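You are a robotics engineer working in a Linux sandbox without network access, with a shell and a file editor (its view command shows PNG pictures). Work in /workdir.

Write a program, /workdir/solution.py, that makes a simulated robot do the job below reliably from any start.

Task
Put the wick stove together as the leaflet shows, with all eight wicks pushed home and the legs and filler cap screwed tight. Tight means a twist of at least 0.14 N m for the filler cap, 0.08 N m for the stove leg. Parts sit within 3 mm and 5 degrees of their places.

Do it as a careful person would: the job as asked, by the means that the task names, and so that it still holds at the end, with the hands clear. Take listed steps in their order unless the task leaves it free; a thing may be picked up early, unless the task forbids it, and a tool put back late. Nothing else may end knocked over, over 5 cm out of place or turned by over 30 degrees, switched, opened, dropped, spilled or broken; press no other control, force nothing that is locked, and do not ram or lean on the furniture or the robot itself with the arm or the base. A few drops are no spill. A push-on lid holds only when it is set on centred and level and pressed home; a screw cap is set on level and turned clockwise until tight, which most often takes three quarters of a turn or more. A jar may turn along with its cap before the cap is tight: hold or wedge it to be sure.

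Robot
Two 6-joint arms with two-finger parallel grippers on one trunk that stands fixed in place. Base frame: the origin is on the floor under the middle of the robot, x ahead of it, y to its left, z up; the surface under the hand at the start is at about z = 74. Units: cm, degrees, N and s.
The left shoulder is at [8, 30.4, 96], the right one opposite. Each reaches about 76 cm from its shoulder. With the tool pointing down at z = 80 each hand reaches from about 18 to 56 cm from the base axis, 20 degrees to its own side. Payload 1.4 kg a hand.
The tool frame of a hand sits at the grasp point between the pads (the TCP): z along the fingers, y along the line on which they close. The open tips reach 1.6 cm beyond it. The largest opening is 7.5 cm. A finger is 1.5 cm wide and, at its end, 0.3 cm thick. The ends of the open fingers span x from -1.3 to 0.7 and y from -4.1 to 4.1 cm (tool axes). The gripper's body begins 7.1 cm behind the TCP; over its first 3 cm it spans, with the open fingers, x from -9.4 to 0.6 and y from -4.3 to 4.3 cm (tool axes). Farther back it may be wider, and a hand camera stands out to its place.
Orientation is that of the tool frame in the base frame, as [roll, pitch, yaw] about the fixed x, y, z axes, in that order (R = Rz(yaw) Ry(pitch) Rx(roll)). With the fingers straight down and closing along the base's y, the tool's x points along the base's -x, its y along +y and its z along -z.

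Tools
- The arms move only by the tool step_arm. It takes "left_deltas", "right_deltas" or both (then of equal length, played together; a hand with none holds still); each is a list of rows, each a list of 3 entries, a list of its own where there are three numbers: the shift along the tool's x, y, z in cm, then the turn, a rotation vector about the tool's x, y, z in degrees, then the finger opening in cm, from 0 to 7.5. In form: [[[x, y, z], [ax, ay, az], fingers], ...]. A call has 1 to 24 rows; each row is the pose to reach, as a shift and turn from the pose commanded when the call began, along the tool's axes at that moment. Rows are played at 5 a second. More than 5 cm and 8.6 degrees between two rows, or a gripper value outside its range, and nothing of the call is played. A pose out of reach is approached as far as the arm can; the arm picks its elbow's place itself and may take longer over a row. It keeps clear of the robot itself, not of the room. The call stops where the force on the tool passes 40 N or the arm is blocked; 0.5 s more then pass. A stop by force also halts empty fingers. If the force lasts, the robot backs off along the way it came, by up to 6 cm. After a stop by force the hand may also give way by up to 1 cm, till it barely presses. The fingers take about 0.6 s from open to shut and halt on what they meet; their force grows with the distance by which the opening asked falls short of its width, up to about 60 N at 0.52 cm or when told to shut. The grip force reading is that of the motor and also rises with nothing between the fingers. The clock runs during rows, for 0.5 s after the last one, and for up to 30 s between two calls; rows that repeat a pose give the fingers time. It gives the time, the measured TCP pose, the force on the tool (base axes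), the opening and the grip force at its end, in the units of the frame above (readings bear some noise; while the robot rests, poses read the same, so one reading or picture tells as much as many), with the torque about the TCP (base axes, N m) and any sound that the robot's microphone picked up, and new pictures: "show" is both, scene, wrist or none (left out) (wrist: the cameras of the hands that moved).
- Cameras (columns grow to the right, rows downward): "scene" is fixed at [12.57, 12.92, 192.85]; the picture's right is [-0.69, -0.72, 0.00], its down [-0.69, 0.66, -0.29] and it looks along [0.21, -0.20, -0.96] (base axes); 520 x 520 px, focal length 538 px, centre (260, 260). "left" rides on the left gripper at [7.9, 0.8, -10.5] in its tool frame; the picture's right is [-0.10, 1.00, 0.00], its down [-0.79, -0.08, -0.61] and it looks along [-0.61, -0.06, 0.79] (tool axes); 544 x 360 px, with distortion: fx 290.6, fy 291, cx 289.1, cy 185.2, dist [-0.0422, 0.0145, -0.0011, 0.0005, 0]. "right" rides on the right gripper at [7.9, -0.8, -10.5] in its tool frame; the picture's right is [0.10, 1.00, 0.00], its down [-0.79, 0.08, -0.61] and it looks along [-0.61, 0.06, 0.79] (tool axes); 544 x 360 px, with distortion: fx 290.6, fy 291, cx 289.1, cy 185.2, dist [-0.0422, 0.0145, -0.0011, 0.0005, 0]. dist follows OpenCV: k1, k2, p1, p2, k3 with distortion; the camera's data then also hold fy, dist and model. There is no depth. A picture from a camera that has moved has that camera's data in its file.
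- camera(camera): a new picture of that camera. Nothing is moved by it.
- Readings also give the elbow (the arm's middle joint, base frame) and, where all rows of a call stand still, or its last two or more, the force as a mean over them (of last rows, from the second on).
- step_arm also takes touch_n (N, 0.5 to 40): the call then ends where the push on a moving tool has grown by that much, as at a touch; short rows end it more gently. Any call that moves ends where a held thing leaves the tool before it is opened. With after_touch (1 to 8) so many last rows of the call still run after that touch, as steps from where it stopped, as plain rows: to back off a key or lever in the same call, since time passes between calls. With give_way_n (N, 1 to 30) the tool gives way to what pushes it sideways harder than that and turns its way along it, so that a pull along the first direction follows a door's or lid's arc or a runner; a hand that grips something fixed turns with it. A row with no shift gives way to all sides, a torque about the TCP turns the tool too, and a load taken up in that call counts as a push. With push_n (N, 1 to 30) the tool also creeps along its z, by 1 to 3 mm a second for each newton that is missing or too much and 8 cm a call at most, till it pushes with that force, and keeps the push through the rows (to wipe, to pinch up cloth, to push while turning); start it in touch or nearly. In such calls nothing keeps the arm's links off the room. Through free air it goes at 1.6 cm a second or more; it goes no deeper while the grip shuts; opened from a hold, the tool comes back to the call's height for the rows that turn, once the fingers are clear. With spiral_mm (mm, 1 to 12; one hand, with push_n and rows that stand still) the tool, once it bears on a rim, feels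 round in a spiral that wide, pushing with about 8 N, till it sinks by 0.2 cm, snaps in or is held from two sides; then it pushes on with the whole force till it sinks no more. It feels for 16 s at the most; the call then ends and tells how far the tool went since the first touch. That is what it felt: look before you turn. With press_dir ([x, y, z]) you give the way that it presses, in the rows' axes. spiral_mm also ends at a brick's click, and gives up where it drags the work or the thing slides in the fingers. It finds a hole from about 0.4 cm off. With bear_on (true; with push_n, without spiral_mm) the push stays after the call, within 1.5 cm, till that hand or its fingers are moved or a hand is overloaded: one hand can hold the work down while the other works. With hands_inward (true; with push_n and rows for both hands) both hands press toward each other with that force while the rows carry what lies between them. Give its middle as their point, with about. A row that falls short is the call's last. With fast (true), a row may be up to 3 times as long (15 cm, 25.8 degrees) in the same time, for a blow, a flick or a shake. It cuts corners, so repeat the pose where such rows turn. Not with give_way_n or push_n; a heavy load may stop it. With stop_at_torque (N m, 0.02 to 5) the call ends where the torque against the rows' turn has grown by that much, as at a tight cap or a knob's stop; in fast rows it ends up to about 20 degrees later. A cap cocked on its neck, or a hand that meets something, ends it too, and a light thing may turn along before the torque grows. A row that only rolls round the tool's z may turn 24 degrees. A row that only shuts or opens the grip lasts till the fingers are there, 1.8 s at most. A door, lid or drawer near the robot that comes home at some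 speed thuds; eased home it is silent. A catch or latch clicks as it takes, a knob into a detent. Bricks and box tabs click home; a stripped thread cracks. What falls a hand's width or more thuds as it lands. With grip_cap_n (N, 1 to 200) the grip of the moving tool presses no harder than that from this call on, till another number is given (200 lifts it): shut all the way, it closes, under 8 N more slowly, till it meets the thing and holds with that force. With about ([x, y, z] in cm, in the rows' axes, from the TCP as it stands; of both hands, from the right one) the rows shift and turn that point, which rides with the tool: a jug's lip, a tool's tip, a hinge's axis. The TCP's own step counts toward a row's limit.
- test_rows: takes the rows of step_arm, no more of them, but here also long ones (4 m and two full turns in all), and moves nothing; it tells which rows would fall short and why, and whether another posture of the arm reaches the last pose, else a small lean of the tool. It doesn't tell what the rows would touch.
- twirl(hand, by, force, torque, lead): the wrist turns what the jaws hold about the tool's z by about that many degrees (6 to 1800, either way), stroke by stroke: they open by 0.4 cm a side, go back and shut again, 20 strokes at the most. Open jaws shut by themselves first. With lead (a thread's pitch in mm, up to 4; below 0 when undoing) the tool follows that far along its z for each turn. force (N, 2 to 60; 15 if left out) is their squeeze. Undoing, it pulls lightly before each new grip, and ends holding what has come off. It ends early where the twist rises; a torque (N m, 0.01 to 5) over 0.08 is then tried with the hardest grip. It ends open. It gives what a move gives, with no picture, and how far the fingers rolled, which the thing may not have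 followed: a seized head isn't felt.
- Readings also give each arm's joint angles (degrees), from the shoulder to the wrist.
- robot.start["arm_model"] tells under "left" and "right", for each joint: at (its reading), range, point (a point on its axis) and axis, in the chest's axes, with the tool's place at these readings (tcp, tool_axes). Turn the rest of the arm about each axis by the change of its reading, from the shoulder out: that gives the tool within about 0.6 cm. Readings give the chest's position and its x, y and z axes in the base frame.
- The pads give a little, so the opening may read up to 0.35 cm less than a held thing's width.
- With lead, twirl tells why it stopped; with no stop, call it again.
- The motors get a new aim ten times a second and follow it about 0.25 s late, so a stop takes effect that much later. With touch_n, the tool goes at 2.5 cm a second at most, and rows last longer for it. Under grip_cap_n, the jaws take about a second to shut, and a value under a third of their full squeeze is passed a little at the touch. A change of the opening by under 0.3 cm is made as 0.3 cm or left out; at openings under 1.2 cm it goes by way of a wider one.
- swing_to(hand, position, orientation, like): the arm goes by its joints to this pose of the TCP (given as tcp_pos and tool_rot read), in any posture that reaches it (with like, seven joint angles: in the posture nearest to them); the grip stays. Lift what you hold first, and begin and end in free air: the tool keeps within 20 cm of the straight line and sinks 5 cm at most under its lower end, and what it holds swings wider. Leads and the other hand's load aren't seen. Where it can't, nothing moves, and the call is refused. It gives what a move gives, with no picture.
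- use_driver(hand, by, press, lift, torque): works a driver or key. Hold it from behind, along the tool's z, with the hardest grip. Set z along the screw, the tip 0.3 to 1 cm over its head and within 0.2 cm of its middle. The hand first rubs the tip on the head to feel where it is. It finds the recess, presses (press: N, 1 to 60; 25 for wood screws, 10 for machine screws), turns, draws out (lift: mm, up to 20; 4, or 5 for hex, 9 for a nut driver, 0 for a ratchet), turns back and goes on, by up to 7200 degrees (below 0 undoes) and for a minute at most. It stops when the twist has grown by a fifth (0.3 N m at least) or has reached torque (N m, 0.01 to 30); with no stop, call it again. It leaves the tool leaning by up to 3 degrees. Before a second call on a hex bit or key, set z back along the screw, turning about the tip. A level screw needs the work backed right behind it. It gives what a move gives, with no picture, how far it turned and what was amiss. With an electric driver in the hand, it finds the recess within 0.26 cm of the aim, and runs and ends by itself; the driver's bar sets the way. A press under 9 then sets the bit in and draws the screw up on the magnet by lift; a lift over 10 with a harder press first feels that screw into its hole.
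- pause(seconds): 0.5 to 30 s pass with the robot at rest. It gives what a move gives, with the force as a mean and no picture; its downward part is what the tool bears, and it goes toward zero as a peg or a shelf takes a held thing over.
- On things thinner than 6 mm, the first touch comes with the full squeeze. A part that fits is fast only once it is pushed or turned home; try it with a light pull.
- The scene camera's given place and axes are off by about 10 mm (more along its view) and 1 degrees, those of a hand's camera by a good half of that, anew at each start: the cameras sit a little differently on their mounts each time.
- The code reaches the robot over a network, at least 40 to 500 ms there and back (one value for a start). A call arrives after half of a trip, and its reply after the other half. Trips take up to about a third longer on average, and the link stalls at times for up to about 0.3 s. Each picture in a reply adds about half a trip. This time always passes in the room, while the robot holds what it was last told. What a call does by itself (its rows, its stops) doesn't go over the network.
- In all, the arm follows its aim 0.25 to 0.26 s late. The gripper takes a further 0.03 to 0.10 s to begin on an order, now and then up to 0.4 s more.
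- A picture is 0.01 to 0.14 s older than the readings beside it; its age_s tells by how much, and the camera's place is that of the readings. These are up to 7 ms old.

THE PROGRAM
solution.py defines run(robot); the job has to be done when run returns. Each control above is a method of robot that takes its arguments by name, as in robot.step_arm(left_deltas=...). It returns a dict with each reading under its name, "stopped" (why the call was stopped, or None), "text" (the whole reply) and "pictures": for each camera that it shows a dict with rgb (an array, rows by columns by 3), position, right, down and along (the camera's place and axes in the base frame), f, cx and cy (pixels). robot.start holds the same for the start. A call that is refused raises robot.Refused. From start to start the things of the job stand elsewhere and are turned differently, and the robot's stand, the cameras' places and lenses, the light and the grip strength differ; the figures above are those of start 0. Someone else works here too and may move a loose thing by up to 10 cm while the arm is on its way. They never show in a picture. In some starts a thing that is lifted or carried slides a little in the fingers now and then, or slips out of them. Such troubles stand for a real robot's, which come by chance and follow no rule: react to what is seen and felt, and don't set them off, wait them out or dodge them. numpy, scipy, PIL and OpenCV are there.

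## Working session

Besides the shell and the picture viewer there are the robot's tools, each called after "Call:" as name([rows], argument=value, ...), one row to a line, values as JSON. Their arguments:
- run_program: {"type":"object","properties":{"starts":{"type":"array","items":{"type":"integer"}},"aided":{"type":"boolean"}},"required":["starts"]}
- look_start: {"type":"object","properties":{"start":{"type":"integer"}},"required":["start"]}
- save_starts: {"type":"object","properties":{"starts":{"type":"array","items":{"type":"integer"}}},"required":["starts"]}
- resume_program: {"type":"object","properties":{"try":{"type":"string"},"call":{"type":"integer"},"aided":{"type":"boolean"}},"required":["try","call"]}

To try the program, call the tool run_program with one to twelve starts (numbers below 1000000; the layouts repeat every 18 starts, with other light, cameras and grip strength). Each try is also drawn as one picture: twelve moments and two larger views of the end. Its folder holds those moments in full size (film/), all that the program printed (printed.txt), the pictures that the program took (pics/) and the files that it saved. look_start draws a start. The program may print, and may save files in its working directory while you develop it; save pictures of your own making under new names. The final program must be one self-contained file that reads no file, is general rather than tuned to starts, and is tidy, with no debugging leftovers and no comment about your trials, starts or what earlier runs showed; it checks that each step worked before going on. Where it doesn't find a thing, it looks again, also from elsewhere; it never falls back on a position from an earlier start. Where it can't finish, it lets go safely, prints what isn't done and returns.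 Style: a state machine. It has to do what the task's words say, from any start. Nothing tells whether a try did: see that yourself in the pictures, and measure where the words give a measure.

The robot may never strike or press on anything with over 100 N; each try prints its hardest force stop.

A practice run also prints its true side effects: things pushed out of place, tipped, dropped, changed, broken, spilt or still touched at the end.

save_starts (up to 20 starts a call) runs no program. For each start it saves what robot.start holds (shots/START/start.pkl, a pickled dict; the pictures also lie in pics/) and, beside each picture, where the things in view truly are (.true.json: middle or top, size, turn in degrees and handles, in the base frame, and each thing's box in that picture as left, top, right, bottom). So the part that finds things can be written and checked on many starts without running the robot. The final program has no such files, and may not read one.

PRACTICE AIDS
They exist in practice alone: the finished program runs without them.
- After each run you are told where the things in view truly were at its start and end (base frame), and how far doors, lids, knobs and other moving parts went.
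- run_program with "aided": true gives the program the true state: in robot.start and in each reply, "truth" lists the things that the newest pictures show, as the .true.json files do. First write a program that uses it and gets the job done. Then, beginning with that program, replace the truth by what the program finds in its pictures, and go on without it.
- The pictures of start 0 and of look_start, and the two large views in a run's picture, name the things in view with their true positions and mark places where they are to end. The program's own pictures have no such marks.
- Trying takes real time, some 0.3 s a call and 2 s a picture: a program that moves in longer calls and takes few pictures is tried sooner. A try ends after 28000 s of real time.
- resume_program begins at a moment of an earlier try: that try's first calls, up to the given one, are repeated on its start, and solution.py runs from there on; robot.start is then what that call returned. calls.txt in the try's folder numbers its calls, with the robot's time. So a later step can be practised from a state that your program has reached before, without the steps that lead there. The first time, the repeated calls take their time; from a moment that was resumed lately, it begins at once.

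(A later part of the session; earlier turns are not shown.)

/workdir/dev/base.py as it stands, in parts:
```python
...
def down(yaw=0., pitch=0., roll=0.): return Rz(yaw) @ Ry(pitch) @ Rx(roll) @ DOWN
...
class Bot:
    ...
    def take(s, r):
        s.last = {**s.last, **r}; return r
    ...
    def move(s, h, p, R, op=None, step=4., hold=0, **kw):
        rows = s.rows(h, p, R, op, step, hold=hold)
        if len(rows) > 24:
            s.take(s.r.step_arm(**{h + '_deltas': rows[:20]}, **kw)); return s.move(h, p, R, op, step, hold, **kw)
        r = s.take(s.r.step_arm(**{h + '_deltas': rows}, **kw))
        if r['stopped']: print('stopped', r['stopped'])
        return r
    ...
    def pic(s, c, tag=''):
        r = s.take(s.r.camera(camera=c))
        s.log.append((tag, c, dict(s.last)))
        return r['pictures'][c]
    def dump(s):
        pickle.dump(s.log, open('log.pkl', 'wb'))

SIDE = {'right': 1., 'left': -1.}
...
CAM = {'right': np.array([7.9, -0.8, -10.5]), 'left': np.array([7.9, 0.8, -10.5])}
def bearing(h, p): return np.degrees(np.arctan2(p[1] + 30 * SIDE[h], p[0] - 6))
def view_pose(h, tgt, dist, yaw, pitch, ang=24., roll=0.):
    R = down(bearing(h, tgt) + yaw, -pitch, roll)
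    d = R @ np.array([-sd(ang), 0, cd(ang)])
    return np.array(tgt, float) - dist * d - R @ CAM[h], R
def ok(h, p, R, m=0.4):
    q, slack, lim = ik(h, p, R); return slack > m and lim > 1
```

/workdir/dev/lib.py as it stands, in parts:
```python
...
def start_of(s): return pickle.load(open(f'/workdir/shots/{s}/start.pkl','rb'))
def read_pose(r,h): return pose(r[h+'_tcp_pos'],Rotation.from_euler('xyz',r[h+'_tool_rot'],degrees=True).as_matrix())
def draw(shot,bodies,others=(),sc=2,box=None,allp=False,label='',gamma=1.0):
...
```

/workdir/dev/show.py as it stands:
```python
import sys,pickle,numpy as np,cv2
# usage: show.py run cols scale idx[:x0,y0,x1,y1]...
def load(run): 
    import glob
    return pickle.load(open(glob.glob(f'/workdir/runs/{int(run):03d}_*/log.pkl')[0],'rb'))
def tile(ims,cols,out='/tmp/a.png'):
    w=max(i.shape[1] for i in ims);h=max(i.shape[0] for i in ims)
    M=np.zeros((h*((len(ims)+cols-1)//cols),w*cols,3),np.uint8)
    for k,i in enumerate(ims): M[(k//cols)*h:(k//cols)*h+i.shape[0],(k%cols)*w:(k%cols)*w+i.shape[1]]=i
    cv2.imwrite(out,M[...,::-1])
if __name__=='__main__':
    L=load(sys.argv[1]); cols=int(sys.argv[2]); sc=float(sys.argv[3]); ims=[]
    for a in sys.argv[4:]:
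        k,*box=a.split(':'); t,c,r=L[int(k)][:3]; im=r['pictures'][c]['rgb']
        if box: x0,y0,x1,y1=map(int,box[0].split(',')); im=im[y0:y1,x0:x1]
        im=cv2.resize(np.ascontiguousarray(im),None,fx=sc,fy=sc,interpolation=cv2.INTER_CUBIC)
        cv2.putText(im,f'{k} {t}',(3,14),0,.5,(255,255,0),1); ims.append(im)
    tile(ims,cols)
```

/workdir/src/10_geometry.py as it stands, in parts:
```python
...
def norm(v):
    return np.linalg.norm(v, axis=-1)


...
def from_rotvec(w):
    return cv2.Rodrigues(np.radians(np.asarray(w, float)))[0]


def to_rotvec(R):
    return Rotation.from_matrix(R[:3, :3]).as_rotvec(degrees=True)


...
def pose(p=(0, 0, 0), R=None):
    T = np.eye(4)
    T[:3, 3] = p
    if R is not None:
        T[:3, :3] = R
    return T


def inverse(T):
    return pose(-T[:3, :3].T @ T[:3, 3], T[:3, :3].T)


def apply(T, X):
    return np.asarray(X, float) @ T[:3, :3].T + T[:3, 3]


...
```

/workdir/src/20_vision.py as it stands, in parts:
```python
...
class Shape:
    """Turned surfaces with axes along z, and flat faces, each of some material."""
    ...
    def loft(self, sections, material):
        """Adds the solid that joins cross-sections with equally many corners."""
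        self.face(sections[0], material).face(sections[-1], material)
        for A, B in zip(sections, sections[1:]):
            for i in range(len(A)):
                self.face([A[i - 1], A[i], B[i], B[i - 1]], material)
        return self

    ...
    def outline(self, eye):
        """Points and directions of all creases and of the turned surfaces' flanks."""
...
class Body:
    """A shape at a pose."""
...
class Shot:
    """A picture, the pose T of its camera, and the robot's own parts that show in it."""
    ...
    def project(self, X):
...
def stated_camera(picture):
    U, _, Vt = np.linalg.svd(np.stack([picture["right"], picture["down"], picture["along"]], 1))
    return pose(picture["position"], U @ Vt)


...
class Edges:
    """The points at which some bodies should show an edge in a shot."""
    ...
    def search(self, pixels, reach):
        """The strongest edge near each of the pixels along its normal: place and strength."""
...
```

View /tmp/a.png

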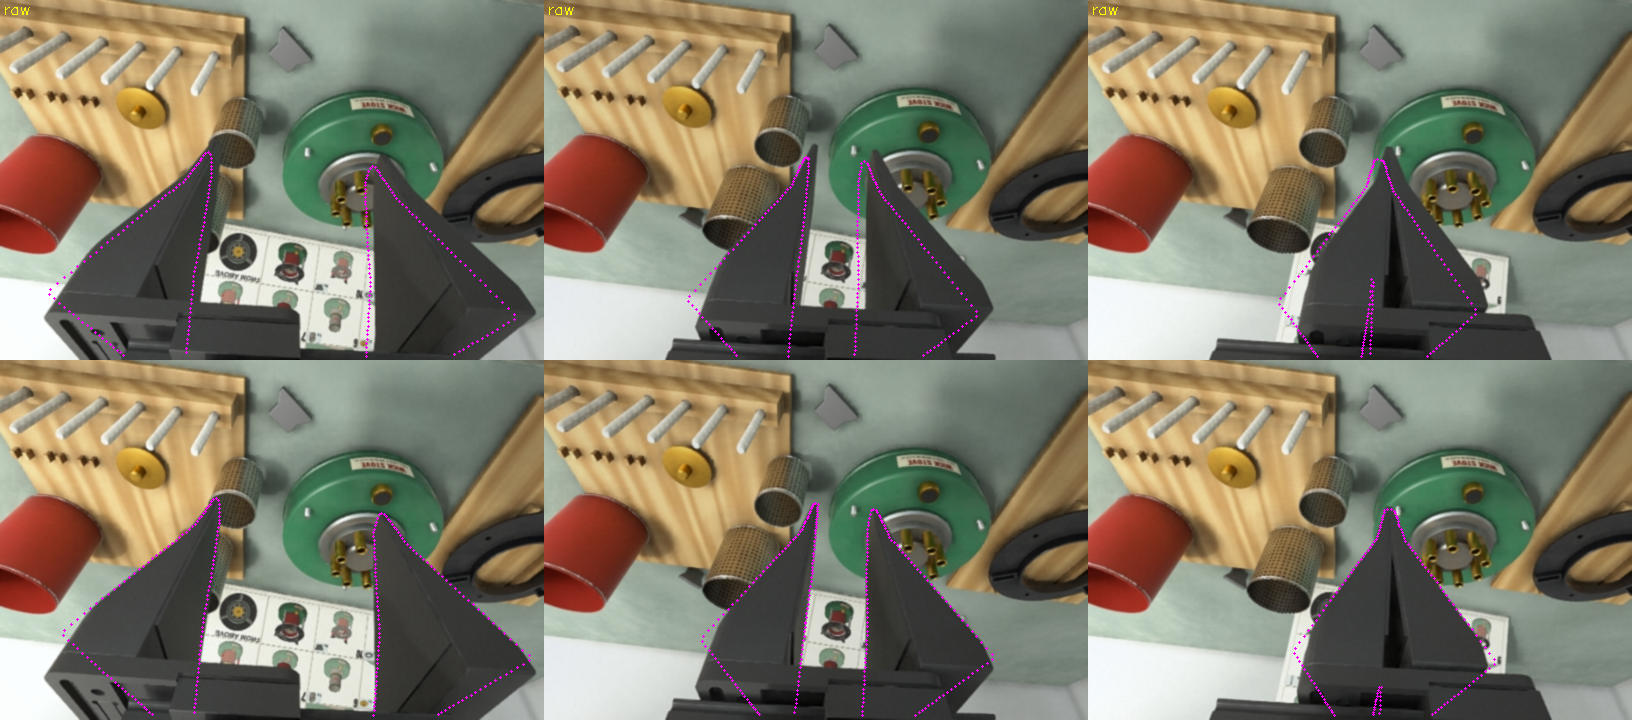

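```bash
cd /workdir; cat >> dev/lib.py <<'E'
from scipy.spatial import cKDTree
def tune(make,g,free,views,spread,reaches=(4,3,2,2),prior=1.0,verbose=True):
    """views: list of groups; group=(list of (shot,arg,others)), T=shared pose. make(g,arg)->list of (shape,Tlocal)"""
    for reach in reaches:
        n=len(free); H=np.diag(np.r_[np.full(n,1/prior**2),np.tile(1/np.array(spread,float)**2,len(views))]); b=np.zeros(len(H)); allerr=[]
        cache={}
        def mk(i,arg):
            if (i,arg) not in cache: cache[i,arg]=make(g if i<0 else {**g,free[i]:g[free[i]]+.01},arg)
            return cache[i,arg]
        for vi,v in enumerate(views):
            sl=slice(n+6*vi,n+6*vi+6); v.setdefault('x',np.zeros(6)); v.setdefault('T0',v['T'].copy()); b[sl]-=v['x']/np.array(spread,float)**2
            for shot,arg,others in v['shots']:
                B=[Body(s,v['T']@T) for s,T in mk(-1,arg)]; e=Edges(shot,B,others)
                if v.get('keep'): k=v['keep'](shot.project(e.X)); e.X,e.normals,e.contrast=e.X[k],e.normals[k],e.contrast[k]
                if len(e)<5: continue
                px=shot.project(e.X); found,st=e.search(px,reach); err=((found-px)*e.normals).sum(1)
                w=np.clip((st-2)/10,0,1)/(1+(err/max(.8,reach/4))**2)/max(1,len(e)/60)/.5; allerr.append(np.abs(err[st>5]))
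                J=np.zeros((len(e),len(H))); F=v['T']; P=apply(inverse(F),e.X)
                pull=np.stack([((shot.project(e.X+.01*a)-px)*e.normals).sum(1)/.01 for a in F[:3,:3].T],1); J[:,sl]=np.c_[pull,np.radians(np.cross(P,pull))]
                for i in range(n):
                    O=[(F@T,*s.outline(apply(inverse(F@T),shot.eye))) for s,T in mk(i,arg)]
                    X=np.vstack([apply(T,p) for T,p,_ in O]); D=np.vstack([d@T[:3,:3].T for T,_,d in O]); dd,j=cKDTree(X).query(e.X)
                    J[:,i]=np.where(dd<.025,((shot.project(X[j])-px)*e.normals).sum(1)/.01,0)
                H+=J.T@(J*w[:,None]); b+=J.T@(w*err)
        x=np.linalg.solve(H,b)
        for i,k in enumerate(free): g[k]=float(g[k]+x[i])
        for vi,v in enumerate(views): d=x[n+6*vi:n+6*vi+6]; v['x']+=d; v['T']=v['T']@pose(d[:3],from_rotvec(d[3:]))
        if verbose: print(reach,'med %.2f'%np.median(np.concatenate(allerr)),{k:round(g[k],2) for k in free})
    return g
E
cat > /tmp/t.py <<'E'
exec(open('/workdir/dev/lib.py').read())
def finger(g,s):
    lv=[(g['zt'],g['xb0'],0,g['t0']),(g['z1'],g['xb1'],0,g['t1']),(-3.0,g['xb2'],g['g2'],g['t1']+(g['t2']-g['t1'])*(g['z1']+3)/(g['z1']+5.0)),(-5,-5,g['g3'],g['t2'])]
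    xf=g['xf']
    return Shape(.2).loft([[(xf,s*i,z),(xf,s*o,z),(xb,s*(i+.15),z),(xb,s*i,z)] for z,xb,i,o in lv],FINGER)
g=dict(zt=1.2,xf=.6,xb0=-.45,t0=.2,z1=-1.0,xb1=-1.8,t1=.55,xb2=-3.0,g2=.1,g3=.2,t2=2.1)
def make(g,op): return [(finger(g,s),pose([0,s*op/2,0])) for s in (-1,1)]
L=load(5); V=[]
def shot(r,h): p=r['pictures'][h]; return Shot(p,inverse(read_pose(r,h))@stated_camera(p))
groups=[[(shot(L[k][2],'right'),L[k][2]['right_opening'],()) for k in (9,10,11,12,13)]]
for s in range(18):
    r=start_of(s)
    for h in ('left','right'): groups.append([(shot(r,h),7.5,())])
for G in groups:
    s=G[0][0]; B=[Body(a,T) for a,T in make(g,7.5)]; f=fit([s],B,[.5,.5,.5,.5,.5,.5],frame=s.T,jump=25)
    V.append(dict(shots=G,T=f.motion,T0=np.eye(4),x=np.r_[f.motion[:3,3],to_rotvec(f.motion)],keep=lambda p:p[:,1]<255))
tune(make,g,[k for k in g if k!='xf'],V,[.5,.5,.5,.5,.5,.5],reaches=(5,4,3,3,2,2,2))
X=np.array([v['x'] for v in V]); print(X[1::2].mean(0),X[2::2].mean(0),X.std(0)); print(X[:12])
ims=[]
for i in (0,1,4,7,10,13):
    v=V[i]; s,op,_=v['shots'][-1]; ims.append(draw(s,[Body(a,v['T']@T) for a,T in make(g,op)],sc=2,box=(170,120,440,260),gamma=.7))
tile(ims,3)
E
time python3 /tmp/t.py
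```

```text
5 med 0.93 {'zt': 1.14, 'xb0': -0.46, 't0': 0.21, 'z1': -1.3, 'xb1': -2.15, 't1': 0.63, 'xb2': -3.54, 'g2': 0.13, 'g3': 0.24, 't2': 2.1}
4 med 0.52 {'zt': 1.08, 'xb0': -0.52, 't0': 0.22, 'z1': -1.47, 'xb1': -2.4, 't1': 0.67, 'xb2': -4.06, 'g2': 0.21, 'g3': 0.25, 't2': 2.11}
3 med 0.36 {'zt': 1.08, 'xb0': -0.57, 't0': 0.22, 'z1': -1.52, 'xb1': -2.52, 't1': 0.69, 'xb2': -4.59, 'g2': 0.31, 'g3': 0.27, 't2': 2.12}
3 med 0.31 {'zt': 1.1, 'xb0': -0.6, 't0': 0.23, 'z1': -1.51, 'xb1': -2.56, 't1': 0.7, 'xb2': -4.89, 'g2': 0.36, 'g3': 0.28, 't2': 2.14}
2 med 0.27 {'zt': 1.12, 'xb0': -0.61, 't0': 0.23, 'z1': -1.5, 'xb1': -2.57, 't1': 0.7, 'xb2': -5.1, 'g2': 0.4, 'g3': 0.28, 't2': 2.16}
2 med 0.26 {'zt': 1.13, 'xb0': -0.61, 't0': 0.24, 'z1': -1.49, 'xb1': -2.58, 't1': 0.7, 'xb2': -5.14, 'g2': 0.4, 'g3': 0.29, 't2': 2.16}
2 med 0.26 {'zt': 1.15, 'xb0': -0.62, 't0': 0.24, 'z1': -1.48, 'xb1': -2.58, 't1': 0.71, 'xb2': -5.16, 'g2': 0.4, 'g3': 0.29, 't2': 2.17}
[ 0.23  0.03 -0.02  0.03  0.   -0.12] [ 0.15  0.23  0.05 -0.06 -0.1   0.15] [0.29 0.38 0.39 0.35 0.36 0.25]
[[ 0.59  0.38  0.1  -0.05  0.48  0.19]
 [ 0.62  0.47 -0.21  0.47  0.72 -0.4 ]
 [-0.22  0.03 -0.17 -0.09 -0.21 -0.14]
 [-0.2  -0.73  1.26  0.48  0.18 -0.08]
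 [-0.01  0.01 -0.09  0.12 -0.26  0.22]
 [ 0.1  -0.08  0.29 -0.02  0.01 -0.39]
 [ 0.59  0.65  0.02 -0.25  0.28  0.01]
 [ 0.22 -0.1   0.03  0.01 -0.44  0.12]
 [ 0.55  0.38  0.17 -0.    0.34  0.09]
 [ 0.44 -0.04 -0.28 -0.18 -0.14 -0.19]
 [ 0.38 -0.05  0.56  0.14  0.12  0.12]
 [ 0.5  -0.65 -0.47  0.42 -0.01 -0.42]]
real	0m9.515s
user	0m15.484s
sys	0m0.488s
```

View /tmp/a.png

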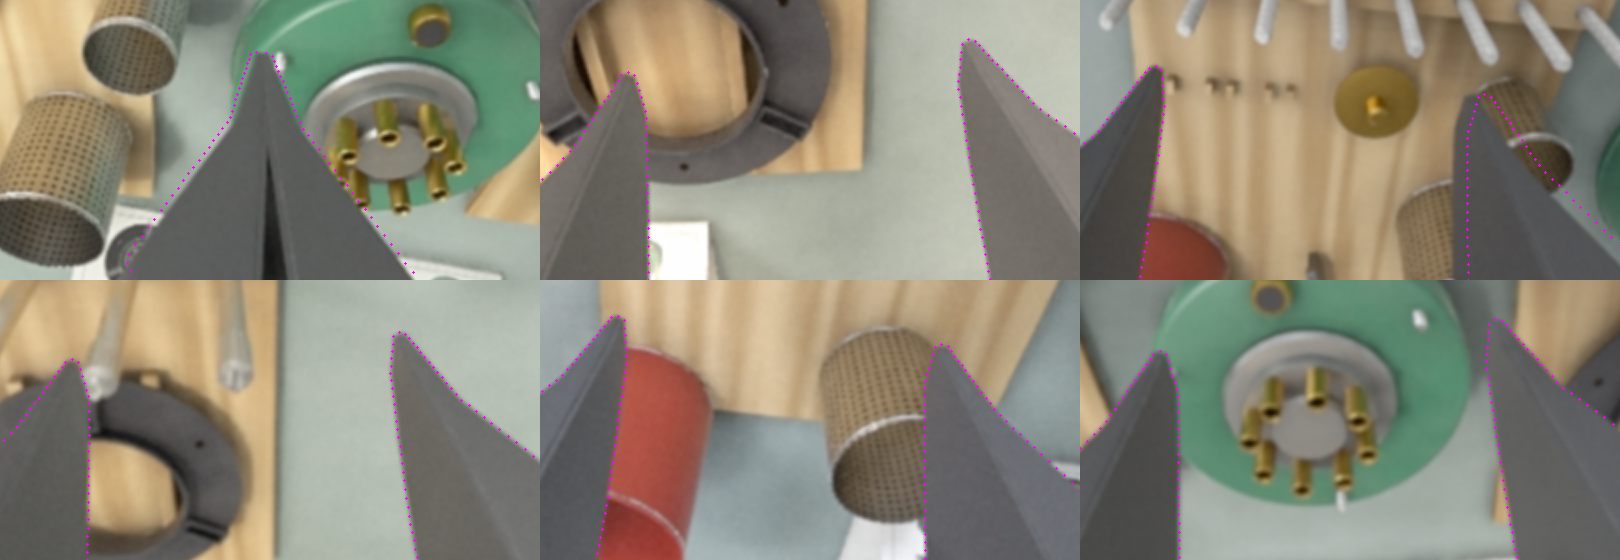

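```bash
cd /workdir; cat > dev/e4.py <<'E'
def run(robot):
    b = Bot(robot)
    T = [t for t in robot.start['truth'] if t['name'] == 'stove tank']
    b.move('left', [24, 44, 101], down(0, -5)); b.move('right', [24, -44, 101], down(0, -5))
    b.pic('scene', 'scene')
    t = [t for t in b.last['truth'] if t['name'] == 'stove tank'][0]; T = np.array(t['centre']) + [0, 0, 3]
    for h in ('left', 'right'):
        s = SIDE[h]; k = 0
        for d, yaw, pit, ang in [(30, 0, 15, 24), (22, 0, 5, 24), (22, 0, 20, 24), (21, 0, 35, 24), (22, 0, 48, 24), (23, 35, 35, 24), (23, -35, 35, 24), (24, 70, 15, 24), (24, -70, 15, 24), (32, 0, 35, 24), (34, 0, 20, 38), (36, 25, 30, 30), (36, -25, 30, 30), (24, 0, 35, 24)]:
            p, R = view_pose(h, T, d, yaw, -(-pit), ang)
            if not ok(h, p, R) or min(p[2] - 2, (p + R @ CAM[h])[2] - 3) < 86 or (h == 'left' and p[1] > t['centre'][1] + 17): continue
            b.move(h, p + [0, 0, 0], R, [7.5, 4, 0.8][k % 3], hold=2); k += 1
            b.pic(h, 'cal')
        if h == 'right':
            for ax in range(3):
                for st in (.05, .05, .05, .05, -.05, -.05, -.05, -.05, .2, -.2):
                    p0, R0 = b.pose(h); d = np.zeros(3); d[ax] = st
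                    b.take(robot.step_arm(right_deltas=[[(R0.T @ d).tolist(), [0, 0, 0], b.open[h]]] * 2))
                    print(ax, st, np.round(b.pose(h)[0] - p0, 2), b.last['right_force'])
                    if FINE: b.pic(h, 'fine')
        p, R = b.pose(h); p[2] = 100; b.move(h, p - 6 * unit2(p - [6, -30 * s, 100]), down(bearing(h, p), -35))
        b.move(h, [24, -44 * s, 101], down(0, -5), 7.5)
    b.dump()
def unit2(v): return v / np.linalg.norm(v)
FINE = True
E
cat dev/base.py dev/e4.py > solution.py
```

```text
(no output)
```

Call:
run_program(starts=[1,2,4,9,10,16], aided=true)

```text
start 1: the program ran to its end; ended at 111 s after 111 calls; force stops 0; side effects: none; picture: runs/006_start1/film.png
truly, at the start (base frame, cm): stove tank middle [47.5, 8.9, 79.0], turned -85.0 degrees; cotton wick middle [35.5, -8.7, 80.2], turned -90.0 degrees; cotton wick middle [35.5, -12.2, 80.2], turned -90.0 degrees; cotton wick middle [35.5, -15.7, 80.2], turned -90.0 degrees; cotton wick middle [35.5, -19.2, 80.2], turned -90.0 degrees; cotton wick middle [35.5, -22.7, 80.2], turned -90.0 degrees; cotton wick middle [35.5, -26.2, 80.2], turned -90.0 degrees; cotton wick middle [35.5, -29.7, 80.2], turned -90.0 degrees; cotton wick middle [35.5, -33.2, 80.2], turned -90.0 degrees; narrow pierced sleeve middle [44.5, -10.0, 78.5], turned -90.0 degrees; flame spreader middle [44.5, -19.0, 76.3], turned -90.0 degrees; wide pierced sleeve middle [55.4, -11.3, 79.9], turned 148.0 degrees; burner casing middle [62.9, -35.1, 80.9], turned -132.0 degrees; top ring middle [54.5, 35.5, 77.0], turned -90.0 degrees; pan rest middle [62.4, -0.6, 75.5], turned 69.0 degrees; pan rest middle [61.7, -21.4, 76.5], turned 19.0 degrees
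truly, at the end (base frame, cm): stove tank middle [47.5, 8.9, 79.0], turned -85.0 degrees; cotton wick middle [35.5, -8.7, 80.2], turned -90.0 degrees; cotton wick middle [35.5, -12.2, 80.2], turned -90.0 degrees; cotton wick middle [35.5, -15.7, 80.2], turned -90.0 degrees; cotton wick middle [35.5, -19.2, 80.2], turned -90.0 degrees; cotton wick middle [35.5, -22.7, 80.2], turned -90.0 degrees; cotton wick middle [35.5, -26.2, 80.2], turned -90.0 degrees; cotton wick middle [35.5, -29.7, 80.2], turned -90.0 degrees; cotton wick middle [35.5, -33.2, 80.2], turned -90.0 degrees; narrow pierced sleeve middle [44.5, -10.0, 78.5], turned -90.0 degrees; flame spreader middle [44.5, -19.0, 76.3], turned -90.0 degrees; wide pierced sleeve middle [55.4, -11.3, 79.9], turned 148.0 degrees; burner casing middle [62.9, -35.1, 80.9], turned -132.0 degrees; top ring middle [54.5, 35.5, 77.0], turned -90.0 degrees; pan rest middle [62.4, -0.6, 75.5], turned 69.0 degrees; pan rest middle [61.7, -21.4, 76.5], turned 19.0 degrees
0 0.05 [0. 0. 0.] [-3.6, -3.0, -0.7]
0 0.05 [0.09 0.13 0.06] [-2.6, -3.3, -1.3]
0 0.05 [ 0.   -0.11 -0.06] [-2.0, -2.1, -0.7]
0 0.05 [0.12 0.11 0.07] [-2.5, -2.7, -1.0]
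0 -0.05 [-0.09 -0.07 -0.09] [1.5, 2.0, 0.6]
0 -0.05 [ 0.    0.   -0.01] [2.3, 2.7, 0.2]
0 -0.05 [0. 0. 0.] [2.4, 1.8, 0.5]
0 -0.05 [-0.07  0.01  0.06] [2.7, 2.7, 0.0]
0 0.2 [0.16 0.02 0.07] [-3.1, -2.2, 0.4]
0 -0.2 [-0.13 -0.02 -0.1 ] [1.0, 2.1, 1.4]
1 0.05 [-0.02  0.06  0.  ] [1.2, 1.2, -0.3]
1 0.05 [-0.04  0.04  0.  ] [1.8, 0.6, -0.1]
1 0.05 [-0.01  0.11 -0.01] [-1.0, -2.2, 0.6]
1 0.05 [0.   0.   0.01] [-0.8, -0.7, -0.1]
1 -0.05 [0. 0. 0.] [-2.6, -1.3, 0.5]
1 -0.05 [-0.05 -0.08 -0.07] [2.6, 1.8, 0.3]
1 -0.05 [ 0.09 -0.11  0.01] [0.3, 1.1, 0.6]
1 -0.05 [-0.08 -0.08 -0.11] [2.5, 2.1, 0.5]
1 0.2 [0.03 0.2  0.14] [-2.5, -2.2, -1.0]
1 -0.2 [ 0.02 -0.15 -0.07] [2.3, 2.0, 1.0]
2 0.05 [0. 0. 0.] [2.0, 1.9, 0.0]
2 0.05 [0.   0.01 0.06] [0.8, 1.5, -1.4]
2 0.05 [0. 0. 0.] [0.3, -0.2, -1.9]
2 0.05 [0. 0. 0.] [-0.6, 0.2, -2.1]
2 -0.05 [0. 0. 0.] [0.0, -0.3, -2.3]
2 -0.05 [0. 0. 0.] [0.2, 0.1, -1.5]
2 -0.05 [-0.08  0.05 -0.01] [3.7, 2.7, -0.5]
2 -0.05 [-0.01 -0.03 -0.09] [2.2, 1.5, 0.5]
2 0.2 [-0.01 -0.01  0.16] [0.6, 0.7, -1.8]
2 -0.2 [0.03 0.04 0.01] [-2.3, -2.4, 0.0]

start 2: the program ran to its end; ended at 95 s after 113 calls; force stops 0; side effects: none; picture: runs/006_start2/film.png
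truly, at the start (base frame, cm): stove tank middle [39.8, 8.9, 79.0], turned -99.0 degrees; cotton wick middle [30.1, -10.7, 80.2], turned -89.0 degrees; cotton wick middle [30.2, -14.2, 80.2], turned -89.0 degrees; cotton wick middle [30.2, -17.7, 80.2], turned -89.0 degrees; cotton wick middle [30.3, -21.1, 80.2], turned -89.0 degrees; cotton wick middle [30.4, -24.6, 80.2], turned -89.0 degrees; cotton wick middle [30.4, -28.1, 80.2], turned -89.0 degrees; cotton wick middle [30.5, -31.6, 80.2], turned -89.0 degrees; cotton wick middle [30.6, -35.1, 80.2], turned -89.0 degrees; narrow pierced sleeve middle [35.6, -12.2, 78.5], turned -62.0 degrees; flame spreader middle [39.3, -20.7, 76.3], turned -89.0 degrees; wide pierced sleeve middle [50.4, -15.0, 79.9], turned 100.0 degrees; burner casing middle [53.5, -29.4, 81.2], turned -89.0 degrees; top ring middle [49.5, 35.5, 77.0], turned -90.0 degrees; pan rest middle [26.5, -11.7, 75.5], turned -65.0 degrees; pan rest middle [62.9, -21.4, 74.4], turned -80.0 degrees
truly, at the end (base frame, cm): stove tank middle [39.8, 8.9, 79.0], turned -99.0 degrees; cotton wick middle [30.1, -10.7, 80.2], turned -89.0 degrees; cotton wick middle [30.2, -14.2, 80.2], turned -89.0 degrees; cotton wick middle [30.2, -17.7, 80.2], turned -89.0 degrees; cotton wick middle [30.3, -21.1, 80.2], turned -89.0 degrees; cotton wick middle [30.4, -24.6, 80.2], turned -89.0 degrees; cotton wick middle [30.4, -28.1, 80.2], turned -89.0 degrees; cotton wick middle [30.5, -31.6, 80.2], turned -89.0 degrees; cotton wick middle [30.6, -35.1, 80.2], turned -89.0 degrees; narrow pierced sleeve middle [35.6, -12.2, 78.5], turned -62.0 degrees; flame spreader middle [39.3, -20.7, 76.3], turned -89.0 degrees; wide pierced sleeve middle [50.4,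 -15.0, 79.9], turned 100.0 degrees; burner casing middle [53.5, -29.4, 81.2], turned -89.0 degrees; top ring middle [49.5, 35.5, 77.0], turned -90.0 degrees; pan rest middle [26.5, -11.7, 75.5], turned -65.0 degrees; pan rest middle [62.9, -21.4, 74.4], turned -80.0 degrees
0 0.05 [0. 0. 0.] [-2.9, -2.9, -1.2]
0 0.05 [ 0.08 -0.03 -0.1 ] [-2.3, -1.1, 0.1]
0 0.05 [ 0.05 -0.04  0.  ] [-1.6, -1.1, 0.1]
0 0.05 [0.03 0.08 0.  ] [-2.7, -2.0, -0.2]
0 -0.05 [0. 0. 0.] [-2.5, -3.4, 0.6]
0 -0.05 [ 0.   -0.04 -0.04] [0.3, 1.3, 1.8]
0 -0.05 [-0.08  0.09  0.02] [0.5, -0.1, 1.4]
0 -0.05 [0. 0. 0.] [0.1, 0.2, 0.4]
0 0.2 [ 0.17 -0.01 -0.01] [-2.1, -1.8, -0.5]
0 -0.2 [-0.24 -0.01 -0.15] [1.9, 2.8, -0.3]
1 0.05 [0. 0. 0.] [1.4, 1.6, -0.5]
1 0.05 [-0.02  0.05  0.02] [0.0, -1.3, -1.0]
1 0.05 [-0.03  0.04 -0.01] [-0.3, -1.6, -0.3]
1 0.05 [0.01 0.1  0.09] [-1.1, -2.2, -0.9]
1 -0.05 [ 0.07 -0.05  0.01] [-0.2, 1.0, 0.5]
1 -0.05 [0. 0. 0.] [0.7, 0.3, -0.4]
1 -0.05 [ 0.   -0.09 -0.06] [2.5, 1.9, 0.6]
1 -0.05 [0. 0. 0.] [0.8, 2.5, -0.4]
1 0.2 [-0.08  0.11 -0.02] [-1.6, -2.6, -0.6]
1 -0.2 [ 0.01 -0.18 -0.05] [-0.4, 0.7, -1.5]
2 0.05 [0. 0. 0.] [-0.3, -0.1, -1.0]
2 0.05 [-0.03  0.01  0.09] [-0.1, 1.1, -0.7]
2 0.05 [0.07 0.03 0.12] [-1.1, -0.3, -1.7]
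2 0.05 [0. 0. 0.] [0.1, -0.2, -2.7]
2 -0.05 [0. 0. 0.] [-0.4, -1.0, -1.2]
2 -0.05 [-0.02  0.01 -0.02] [-0.2, 0.7, 0.5]
2 -0.05 [ 0.    0.04 -0.01] [-1.7, -2.3, 0.1]
2 -0.05 [-0.03  0.   -0.04] [-0.3, -0.6, 1.3]
2 0.2 [0.06 0.03 0.13] [-0.9, -1.2, -0.6]
2 -0.2 [-0.06 -0.06 -0.2 ] [0.7, 1.9, 0.6]

start 4: the program crashed; ended at 0 s after 1 calls; force stops 0; side effects: none; picture: runs/006_start4/film.png
truly, at the start (base frame, cm): stove tank middle [41.7, 13.3, 79.0], turned -86.0 degrees; cotton wick middle [25.5, -3.7, 80.2], turned -90.0 degrees; cotton wick middle [25.5, -7.2, 80.2], turned -90.0 degrees; cotton wick middle [25.5, -10.7, 80.2], turned -90.0 degrees; cotton wick middle [25.5, -14.2, 80.2], turned -90.0 degrees; cotton wick middle [25.5, -17.7, 80.2], turned -90.0 degrees; cotton wick middle [25.5, -21.2, 80.2], turned -90.0 degrees; cotton wick middle [25.5, -24.7, 80.2], turned -90.0 degrees; cotton wick middle [25.5, -28.2, 80.2], turned -90.0 degrees; narrow pierced sleeve middle [31.7, -3.6, 78.5], turned -117.0 degrees; flame spreader middle [34.5, -14.0, 76.3], turned -90.0 degrees; wide pierced sleeve middle [51.3, -11.0, 79.9], turned 86.0 degrees; burner casing middle [57.0, -28.4, 80.9], turned 122.0 degrees; top ring middle [42.7, 41.8, 77.0], turned -92.0 degrees; pan rest middle [35.9, -33.8, 75.5], turned -12.0 degrees; pan rest middle [21.1, -19.8, 75.5], turned 14.0 degrees
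truly, at the end (base frame, cm): stove tank middle [41.7, 13.3, 79.0], turned -86.0 degrees; cotton wick middle [25.5, -3.7, 80.2], turned -90.0 degrees; cotton wick middle [25.5, -7.2, 80.2], turned -90.0 degrees; cotton wick middle [25.5, -10.7, 80.2], turned -90.0 degrees; cotton wick middle [25.5, -14.2, 80.2], turned -90.0 degrees; cotton wick middle [25.5, -17.7, 80.2], turned -90.0 degrees; cotton wick middle [25.5, -21.2, 80.2], turned -90.0 degrees; cotton wick middle [25.5, -24.7, 80.2], turned -90.0 degrees; cotton wick middle [25.5, -28.2, 80.2], turned -90.0 degrees; narrow pierced sleeve middle [31.7, -3.6, 78.5], turned -117.0 degrees; flame spreader middle [34.5, -14.0, 76.3], turned -90.0 degrees; wide pierced sleeve middle [51.3, -11.0, 79.9], turned 86.0 degrees; burner casing middle [57.0, -28.4, 80.9], turned 122.0 degrees; top ring middle [42.7, 41.8, 77.0], turned -92.0 degrees; pan rest middle [35.9, -33.8, 75.5], turned -12.0 degrees; pan rest middle [21.1, -19.8, 75.5], turned 14.0 degrees
Traceback (most recent call last):
  File "solution.py", line 86, in run
    b.move('left', [24, 44, 101], down(0, -5)); b.move('right', [24, -44, 101], down(0, -5))
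    ~~~~~~^^^^^^^^^^^^^^^^^^^^^^^^^^^^^^^^^^^^
  File "solution.py", line 31, in move
    r = s.take(s.r.step_arm(**{h + '_deltas': rows}, **kw))
               ~~~~~~~~~~~~^^^^^^^^^^^^^^^^^^^^^^^^^^^^^^^
Refused: 7.51 is not a number from 0 to 7.5

start 9: the program ran to its end; ended at 107 s after 109 calls; force stops 0; side effects: none; picture: runs/006_start9/film.png
truly, at the start (base frame, cm): stove tank middle [47.7, -2.9, 79.0], turned -88.0 degrees; cotton wick middle [35.5, -18.8, 80.2], turned -90.0 degrees; cotton wick middle [35.5, -22.3, 80.2], turned -90.0 degrees; cotton wick middle [35.5, -25.8, 80.2], turned -90.0 degrees; cotton wick middle [35.5, -29.3, 80.2], turned -90.0 degrees; cotton wick middle [35.5, -32.8, 80.2], turned -90.0 degrees; cotton wick middle [35.5, -36.3, 80.2], turned -90.0 degrees; cotton wick middle [35.5, -39.8, 80.2], turned -90.0 degrees; cotton wick middle [35.5, -43.3, 80.2], turned -90.0 degrees; narrow pierced sleeve middle [44.5, -20.0, 78.5], turned -90.0 degrees; flame spreader middle [44.5, -29.0, 76.3], turned -90.0 degrees; wide pierced sleeve middle [53.7, -24.3, 79.9], turned 178.0 degrees; burner casing middle [63.3, -39.5, 81.2], turned 131.0 degrees; top ring middle [53.2, 27.5, 77.0], turned -88.0 degrees; pan rest middle [46.1, -48.8, 75.5], turned -89.0 degrees; pan rest middle [29.9, -37.5, 75.5], turned 96.0 degrees
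truly, at the end (base frame, cm): stove tank middle [47.7, -2.9, 79.0], turned -88.0 degrees; cotton wick middle [35.5, -18.8, 80.2], turned -90.0 degrees; cotton wick middle [35.5, -22.3, 80.2], turned -90.0 degrees; cotton wick middle [35.5, -25.8, 80.2], turned -90.0 degrees; cotton wick middle [35.5, -29.3, 80.2], turned -90.0 degrees; cotton wick middle [35.5, -32.8, 80.2], turned -90.0 degrees; cotton wick middle [35.5, -36.3, 80.2], turned -90.0 degrees; cotton wick middle [35.5, -39.8, 80.2], turned -90.0 degrees; cotton wick middle [35.5, -43.3, 80.2], turned -90.0 degrees; narrow pierced sleeve middle [44.5, -20.0, 78.5], turned -90.0 degrees; flame spreader middle [44.5, -29.0, 76.3], turned -90.0 degrees; wide pierced sleeve middle [53.7, -24.3, 79.9], turned 178.0 degrees; burner casing middle [63.3, -39.5, 81.2], turned 131.0 degrees; top ring middle [53.2, 27.5, 77.0], turned -88.0 degrees; pan rest middle [46.1, -48.8, 75.5], turned -89.0 degrees; pan rest middle [29.9, -37.5, 75.5], turned 96.0 degrees
0 0.05 [0.02 0.04 0.  ] [-1.6, -1.9, 0.2]
0 0.05 [ 0.12 -0.01  0.01] [-1.9, -1.7, -0.5]
0 0.05 [ 0.03 -0.05  0.  ] [-0.1, -1.4, 0.0]
0 0.05 [0.09 0.02 0.02] [-2.3, -2.1, -0.6]
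0 -0.05 [-0.03  0.02 -0.02] [-0.9, -0.8, 1.1]
0 -0.05 [-0.12 -0.06 -0.14] [1.9, 1.2, 0.5]
0 -0.05 [0. 0. 0.] [1.9, 2.5, 0.0]
0 -0.05 [0. 0. 0.] [1.4, 1.4, -0.1]
0 0.2 [0.22 0.04 0.12] [-2.3, -1.5, -0.6]
0 -0.2 [-0.2   0.04 -0.09] [1.5, 1.0, 0.0]
1 0.05 [-0.02  0.05 -0.01] [-1.5, -2.1, 0.0]
1 0.05 [-0.05  0.07 -0.02] [-2.5, -1.9, -1.0]
1 0.05 [0.   0.01 0.01] [-2.4, -1.5, -0.9]
1 0.05 [ 0.04  0.   -0.01] [-2.2, -1.9, 0.0]
1 -0.05 [0. 0. 0.] [-2.2, -2.9, -1.0]
1 -0.05 [ 0.04 -0.07  0.  ] [1.1, 0.4, -0.4]
1 -0.05 [ 0.   -0.04 -0.02] [0.6, 0.2, 0.5]
1 -0.05 [-0.01 -0.07  0.04] [3.0, 1.2, 0.4]
1 0.2 [-0.02  0.13  0.05] [-1.4, -1.0, -0.4]
1 -0.2 [ 0.   -0.21 -0.15] [1.9, 2.0, 0.7]
2 0.05 [0.04 0.02 0.05] [-0.7, 0.0, -0.8]
2 0.05 [-0.02  0.08  0.08] [1.3, 1.3, -0.2]
2 0.05 [-0.01  0.02  0.02] [-0.2, -0.1, -1.4]
2 0.05 [ 0.01 -0.03  0.09] [-0.2, 1.1, -2.1]
2 -0.05 [-0.1   0.   -0.08] [2.6, 1.7, 0.5]
2 -0.05 [ 0.03  0.   -0.03] [-1.3, -1.4, 0.3]
2 -0.05 [ 0.   -0.04 -0.02] [-1.4, -1.3, -1.2]
2 -0.05 [0. 0. 0.] [-2.5, -1.1, -0.9]
2 0.2 [ 0.   -0.01  0.1 ] [-2.7, -1.2, -3.1]
2 -0.2 [ 0.01 -0.02 -0.01] [1.4, 0.4, 0.3]

start 10: the program ran to its end; ended at 112 s after 113 calls; force stops 0; side effects: none; picture: runs/006_start10/film.png
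truly, at the start (base frame, cm): stove tank middle [39.8, 8.5, 79.0], turned -95.0 degrees; cotton wick middle [25.5, -8.8, 80.2], turned -90.0 degrees; cotton wick middle [25.5, -12.3, 80.2], turned -90.0 degrees; cotton wick middle [25.5, -15.8, 80.2], turned -90.0 degrees; cotton wick middle [25.5, -19.3, 80.2], turned -90.0 degrees; cotton wick middle [25.5, -22.8, 80.2], turned -90.0 degrees; cotton wick middle [25.5, -26.3, 80.2], turned -90.0 degrees; cotton wick middle [25.5, -29.8, 80.2], turned -90.0 degrees; cotton wick middle [25.5, -33.3, 80.2], turned -90.0 degrees; narrow pierced sleeve middle [30.2, -11.5, 78.5], turned -171.0 degrees; flame spreader middle [34.5, -19.0, 76.3], turned -90.0 degrees; wide pierced sleeve middle [51.1, -15.8, 79.9], turned 77.0 degrees; burner casing middle [37.0, -32.2, 81.2], turned -77.0 degrees; top ring middle [43.7, 36.4, 77.0], turned -92.0 degrees; pan rest middle [24.4, -1.3, 75.5], turned 5.0 degrees; pan rest middle [20.3, -31.3, 75.5], turned 71.0 degrees
truly, at the end (base frame, cm): stove tank middle [39.8, 8.5, 79.0], turned -95.0 degrees; cotton wick middle [25.5, -8.8, 80.2], turned -90.0 degrees; cotton wick middle [25.5, -12.3, 80.2], turned -90.0 degrees; cotton wick middle [25.5, -15.8, 80.2], turned -90.0 degrees; cotton wick middle [25.5, -19.3, 80.2], turned -90.0 degrees; cotton wick middle [25.5, -22.8, 80.2], turned -90.0 degrees; cotton wick middle [25.5, -26.3, 80.2], turned -90.0 degrees; cotton wick middle [25.5, -29.8, 80.2], turned -90.0 degrees; cotton wick middle [25.5, -33.3, 80.2], turned -90.0 degrees; narrow pierced sleeve middle [30.2, -11.5, 78.5], turned -171.0 degrees; flame spreader middle [34.5, -19.0, 76.3], turned -90.0 degrees; wide pierced sleeve middle [51.1, -15.8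, 79.9], turned 77.0 degrees; burner casing middle [37.0, -32.2, 81.2], turned -77.0 degrees; top ring middle [43.7, 36.4, 77.0], turned -92.0 degrees; pan rest middle [24.4, -1.3, 75.5], turned 5.0 degrees; pan rest middle [20.3, -31.3, 75.5], turned 71.0 degrees
0 0.05 [-0.01 -0.04 -0.1 ] [-1.5, -1.3, 0.2]
0 0.05 [0. 0. 0.] [-1.9, -2.0, 0.0]
0 0.05 [ 0.17 -0.02  0.06] [-2.9, -2.0, -0.1]
0 0.05 [0. 0. 0.] [-2.2, -2.3, -0.1]
0 -0.05 [0. 0. 0.] [-2.7, -2.7, 0.1]
0 -0.05 [-0.08 -0.01 -0.05] [1.1, 1.7, 1.0]
0 -0.05 [0. 0. 0.] [0.7, 0.7, 1.2]
0 -0.05 [-0.09  0.06 -0.01] [-0.1, 0.8, -0.5]
0 0.2 [ 0.16 -0.06  0.03] [-1.5, -2.8, 0.2]
0 -0.2 [-0.19  0.01 -0.13] [2.2, 1.4, -0.3]
1 0.05 [0. 0. 0.] [2.0, 2.5, 0.0]
1 0.05 [0. 0. 0.] [1.9, 2.1, 0.1]
1 0.05 [-0.04  0.07  0.03] [0.1, -0.4, -1.5]
1 0.05 [0.01 0.06 0.01] [-2.4, -1.9, -0.6]
1 -0.05 [ 0.01 -0.02  0.01] [0.3, -2.0, -0.9]
1 -0.05 [0. 0. 0.] [-0.6, -0.9, -0.4]
1 -0.05 [-0.01 -0.11 -0.04] [1.2, 2.7, 0.1]
1 -0.05 [0. 0. 0.] [2.9, 2.1, -0.3]
1 0.2 [0.07 0.11 0.09] [-1.5, -2.0, 0.9]
1 -0.2 [-0.04 -0.11 -0.04] [1.4, 2.3, -0.2]
2 0.05 [0. 0. 0.] [2.2, 2.3, 0.2]
2 0.05 [0.01 0.01 0.02] [0.3, 0.6, -1.6]
2 0.05 [0. 0. 0.] [-0.5, -0.2, -1.8]
2 0.05 [0.06 0.   0.13] [1.0, 0.2, -1.4]
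2 -0.05 [-0.08 -0.01 -0.05] [2.5, 1.9, -0.1]
2 -0.05 [0. 0. 0.] [1.5, 2.5, -1.1]
2 -0.05 [ 0.01 -0.01 -0.02] [0.4, 2.1, 0.3]
2 -0.05 [0. 0. 0.] [1.2, 1.0, 0.3]
2 0.2 [0.02 0.   0.05] [-0.7, 0.0, -1.0]
2 -0.2 [ 0.01  0.   -0.07] [0.3, 0.9, 1.3]

start 16: the program crashed; ended at 0 s after 1 calls; force stops 0; side effects: none; picture: runs/006_start16/film.png
truly, at the start (base frame, cm): stove tank middle [38.0, 10.9, 79.0], turned -90.0 degrees; cotton wick middle [25.5, -8.7, 80.2], turned -90.0 degrees; cotton wick middle [25.5, -12.2, 80.2], turned -90.0 degrees; cotton wick middle [25.5, -15.7, 80.2], turned -90.0 degrees; cotton wick middle [25.5, -19.2, 80.2], turned -90.0 degrees; cotton wick middle [25.5, -22.7, 80.2], turned -90.0 degrees; cotton wick middle [25.5, -26.2, 80.2], turned -90.0 degrees; cotton wick middle [25.5, -29.7, 80.2], turned -90.0 degrees; cotton wick middle [25.5, -33.2, 80.2], turned -90.0 degrees; narrow pierced sleeve middle [34.5, -10.0, 78.5], turned -90.0 degrees; flame spreader middle [34.5, -19.0, 76.3], turned -90.0 degrees; wide pierced sleeve middle [44.3, -8.3, 79.9], turned 10.0 degrees; burner casing middle [47.9, -24.0, 81.2], turned -119.0 degrees; top ring middle [44.5, 35.5, 77.0], turned -90.0 degrees; pan rest middle [30.7, -39.3, 75.5], turned -126.0 degrees; pan rest middle [39.6, -38.4, 75.5], turned -61.0 degrees
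truly, at the end (base frame, cm): stove tank middle [38.0, 10.9, 79.0], turned -90.0 degrees; cotton wick middle [25.5, -8.7, 80.2], turned -90.0 degrees; cotton wick middle [25.5, -12.2, 80.2], turned -90.0 degrees; cotton wick middle [25.5, -15.7, 80.2], turned -90.0 degrees; cotton wick middle [25.5, -19.2, 80.2], turned -90.0 degrees; cotton wick middle [25.5, -22.7, 80.2], turned -90.0 degrees; cotton wick middle [25.5, -26.2, 80.2], turned -90.0 degrees; cotton wick middle [25.5, -29.7, 80.2], turned -90.0 degrees; cotton wick middle [25.5, -33.2, 80.2], turned -90.0 degrees; narrow pierced sleeve middle [34.5, -10.0, 78.5], turned -90.0 degrees; flame spreader middle [34.5, -19.0, 76.3], turned -90.0 degrees; wide pierced sleeve middle [44.3, -8.3, 79.9], turned 10.0 degrees; burner casing middle [47.9, -24.0, 81.2], turned -119.0 degrees; top ring middle [44.5, 35.5, 77.0], turned -90.0 degrees; pan rest middle [30.7, -39.3, 75.5], turned -126.0 degrees; pan rest middle [39.6, -38.4, 75.5], turned -61.0 degrees
Traceback (most recent call last):
  File "solution.py", line 86, in run
    b.move('left', [24, 44, 101], down(0, -5)); b.move('right', [24, -44, 101], down(0, -5))
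    ~~~~~~^^^^^^^^^^^^^^^^^^^^^^^^^^^^^^^^^^^^
  File "solution.py", line 31, in move
    r = s.take(s.r.step_arm(**{h + '_deltas': rows}, **kw))
               ~~~~~~~~~~~~^^^^^^^^^^^^^^^^^^^^^^^^^^^^^^^
Refused: 7.51 is not a number from 0 to 7.5
```

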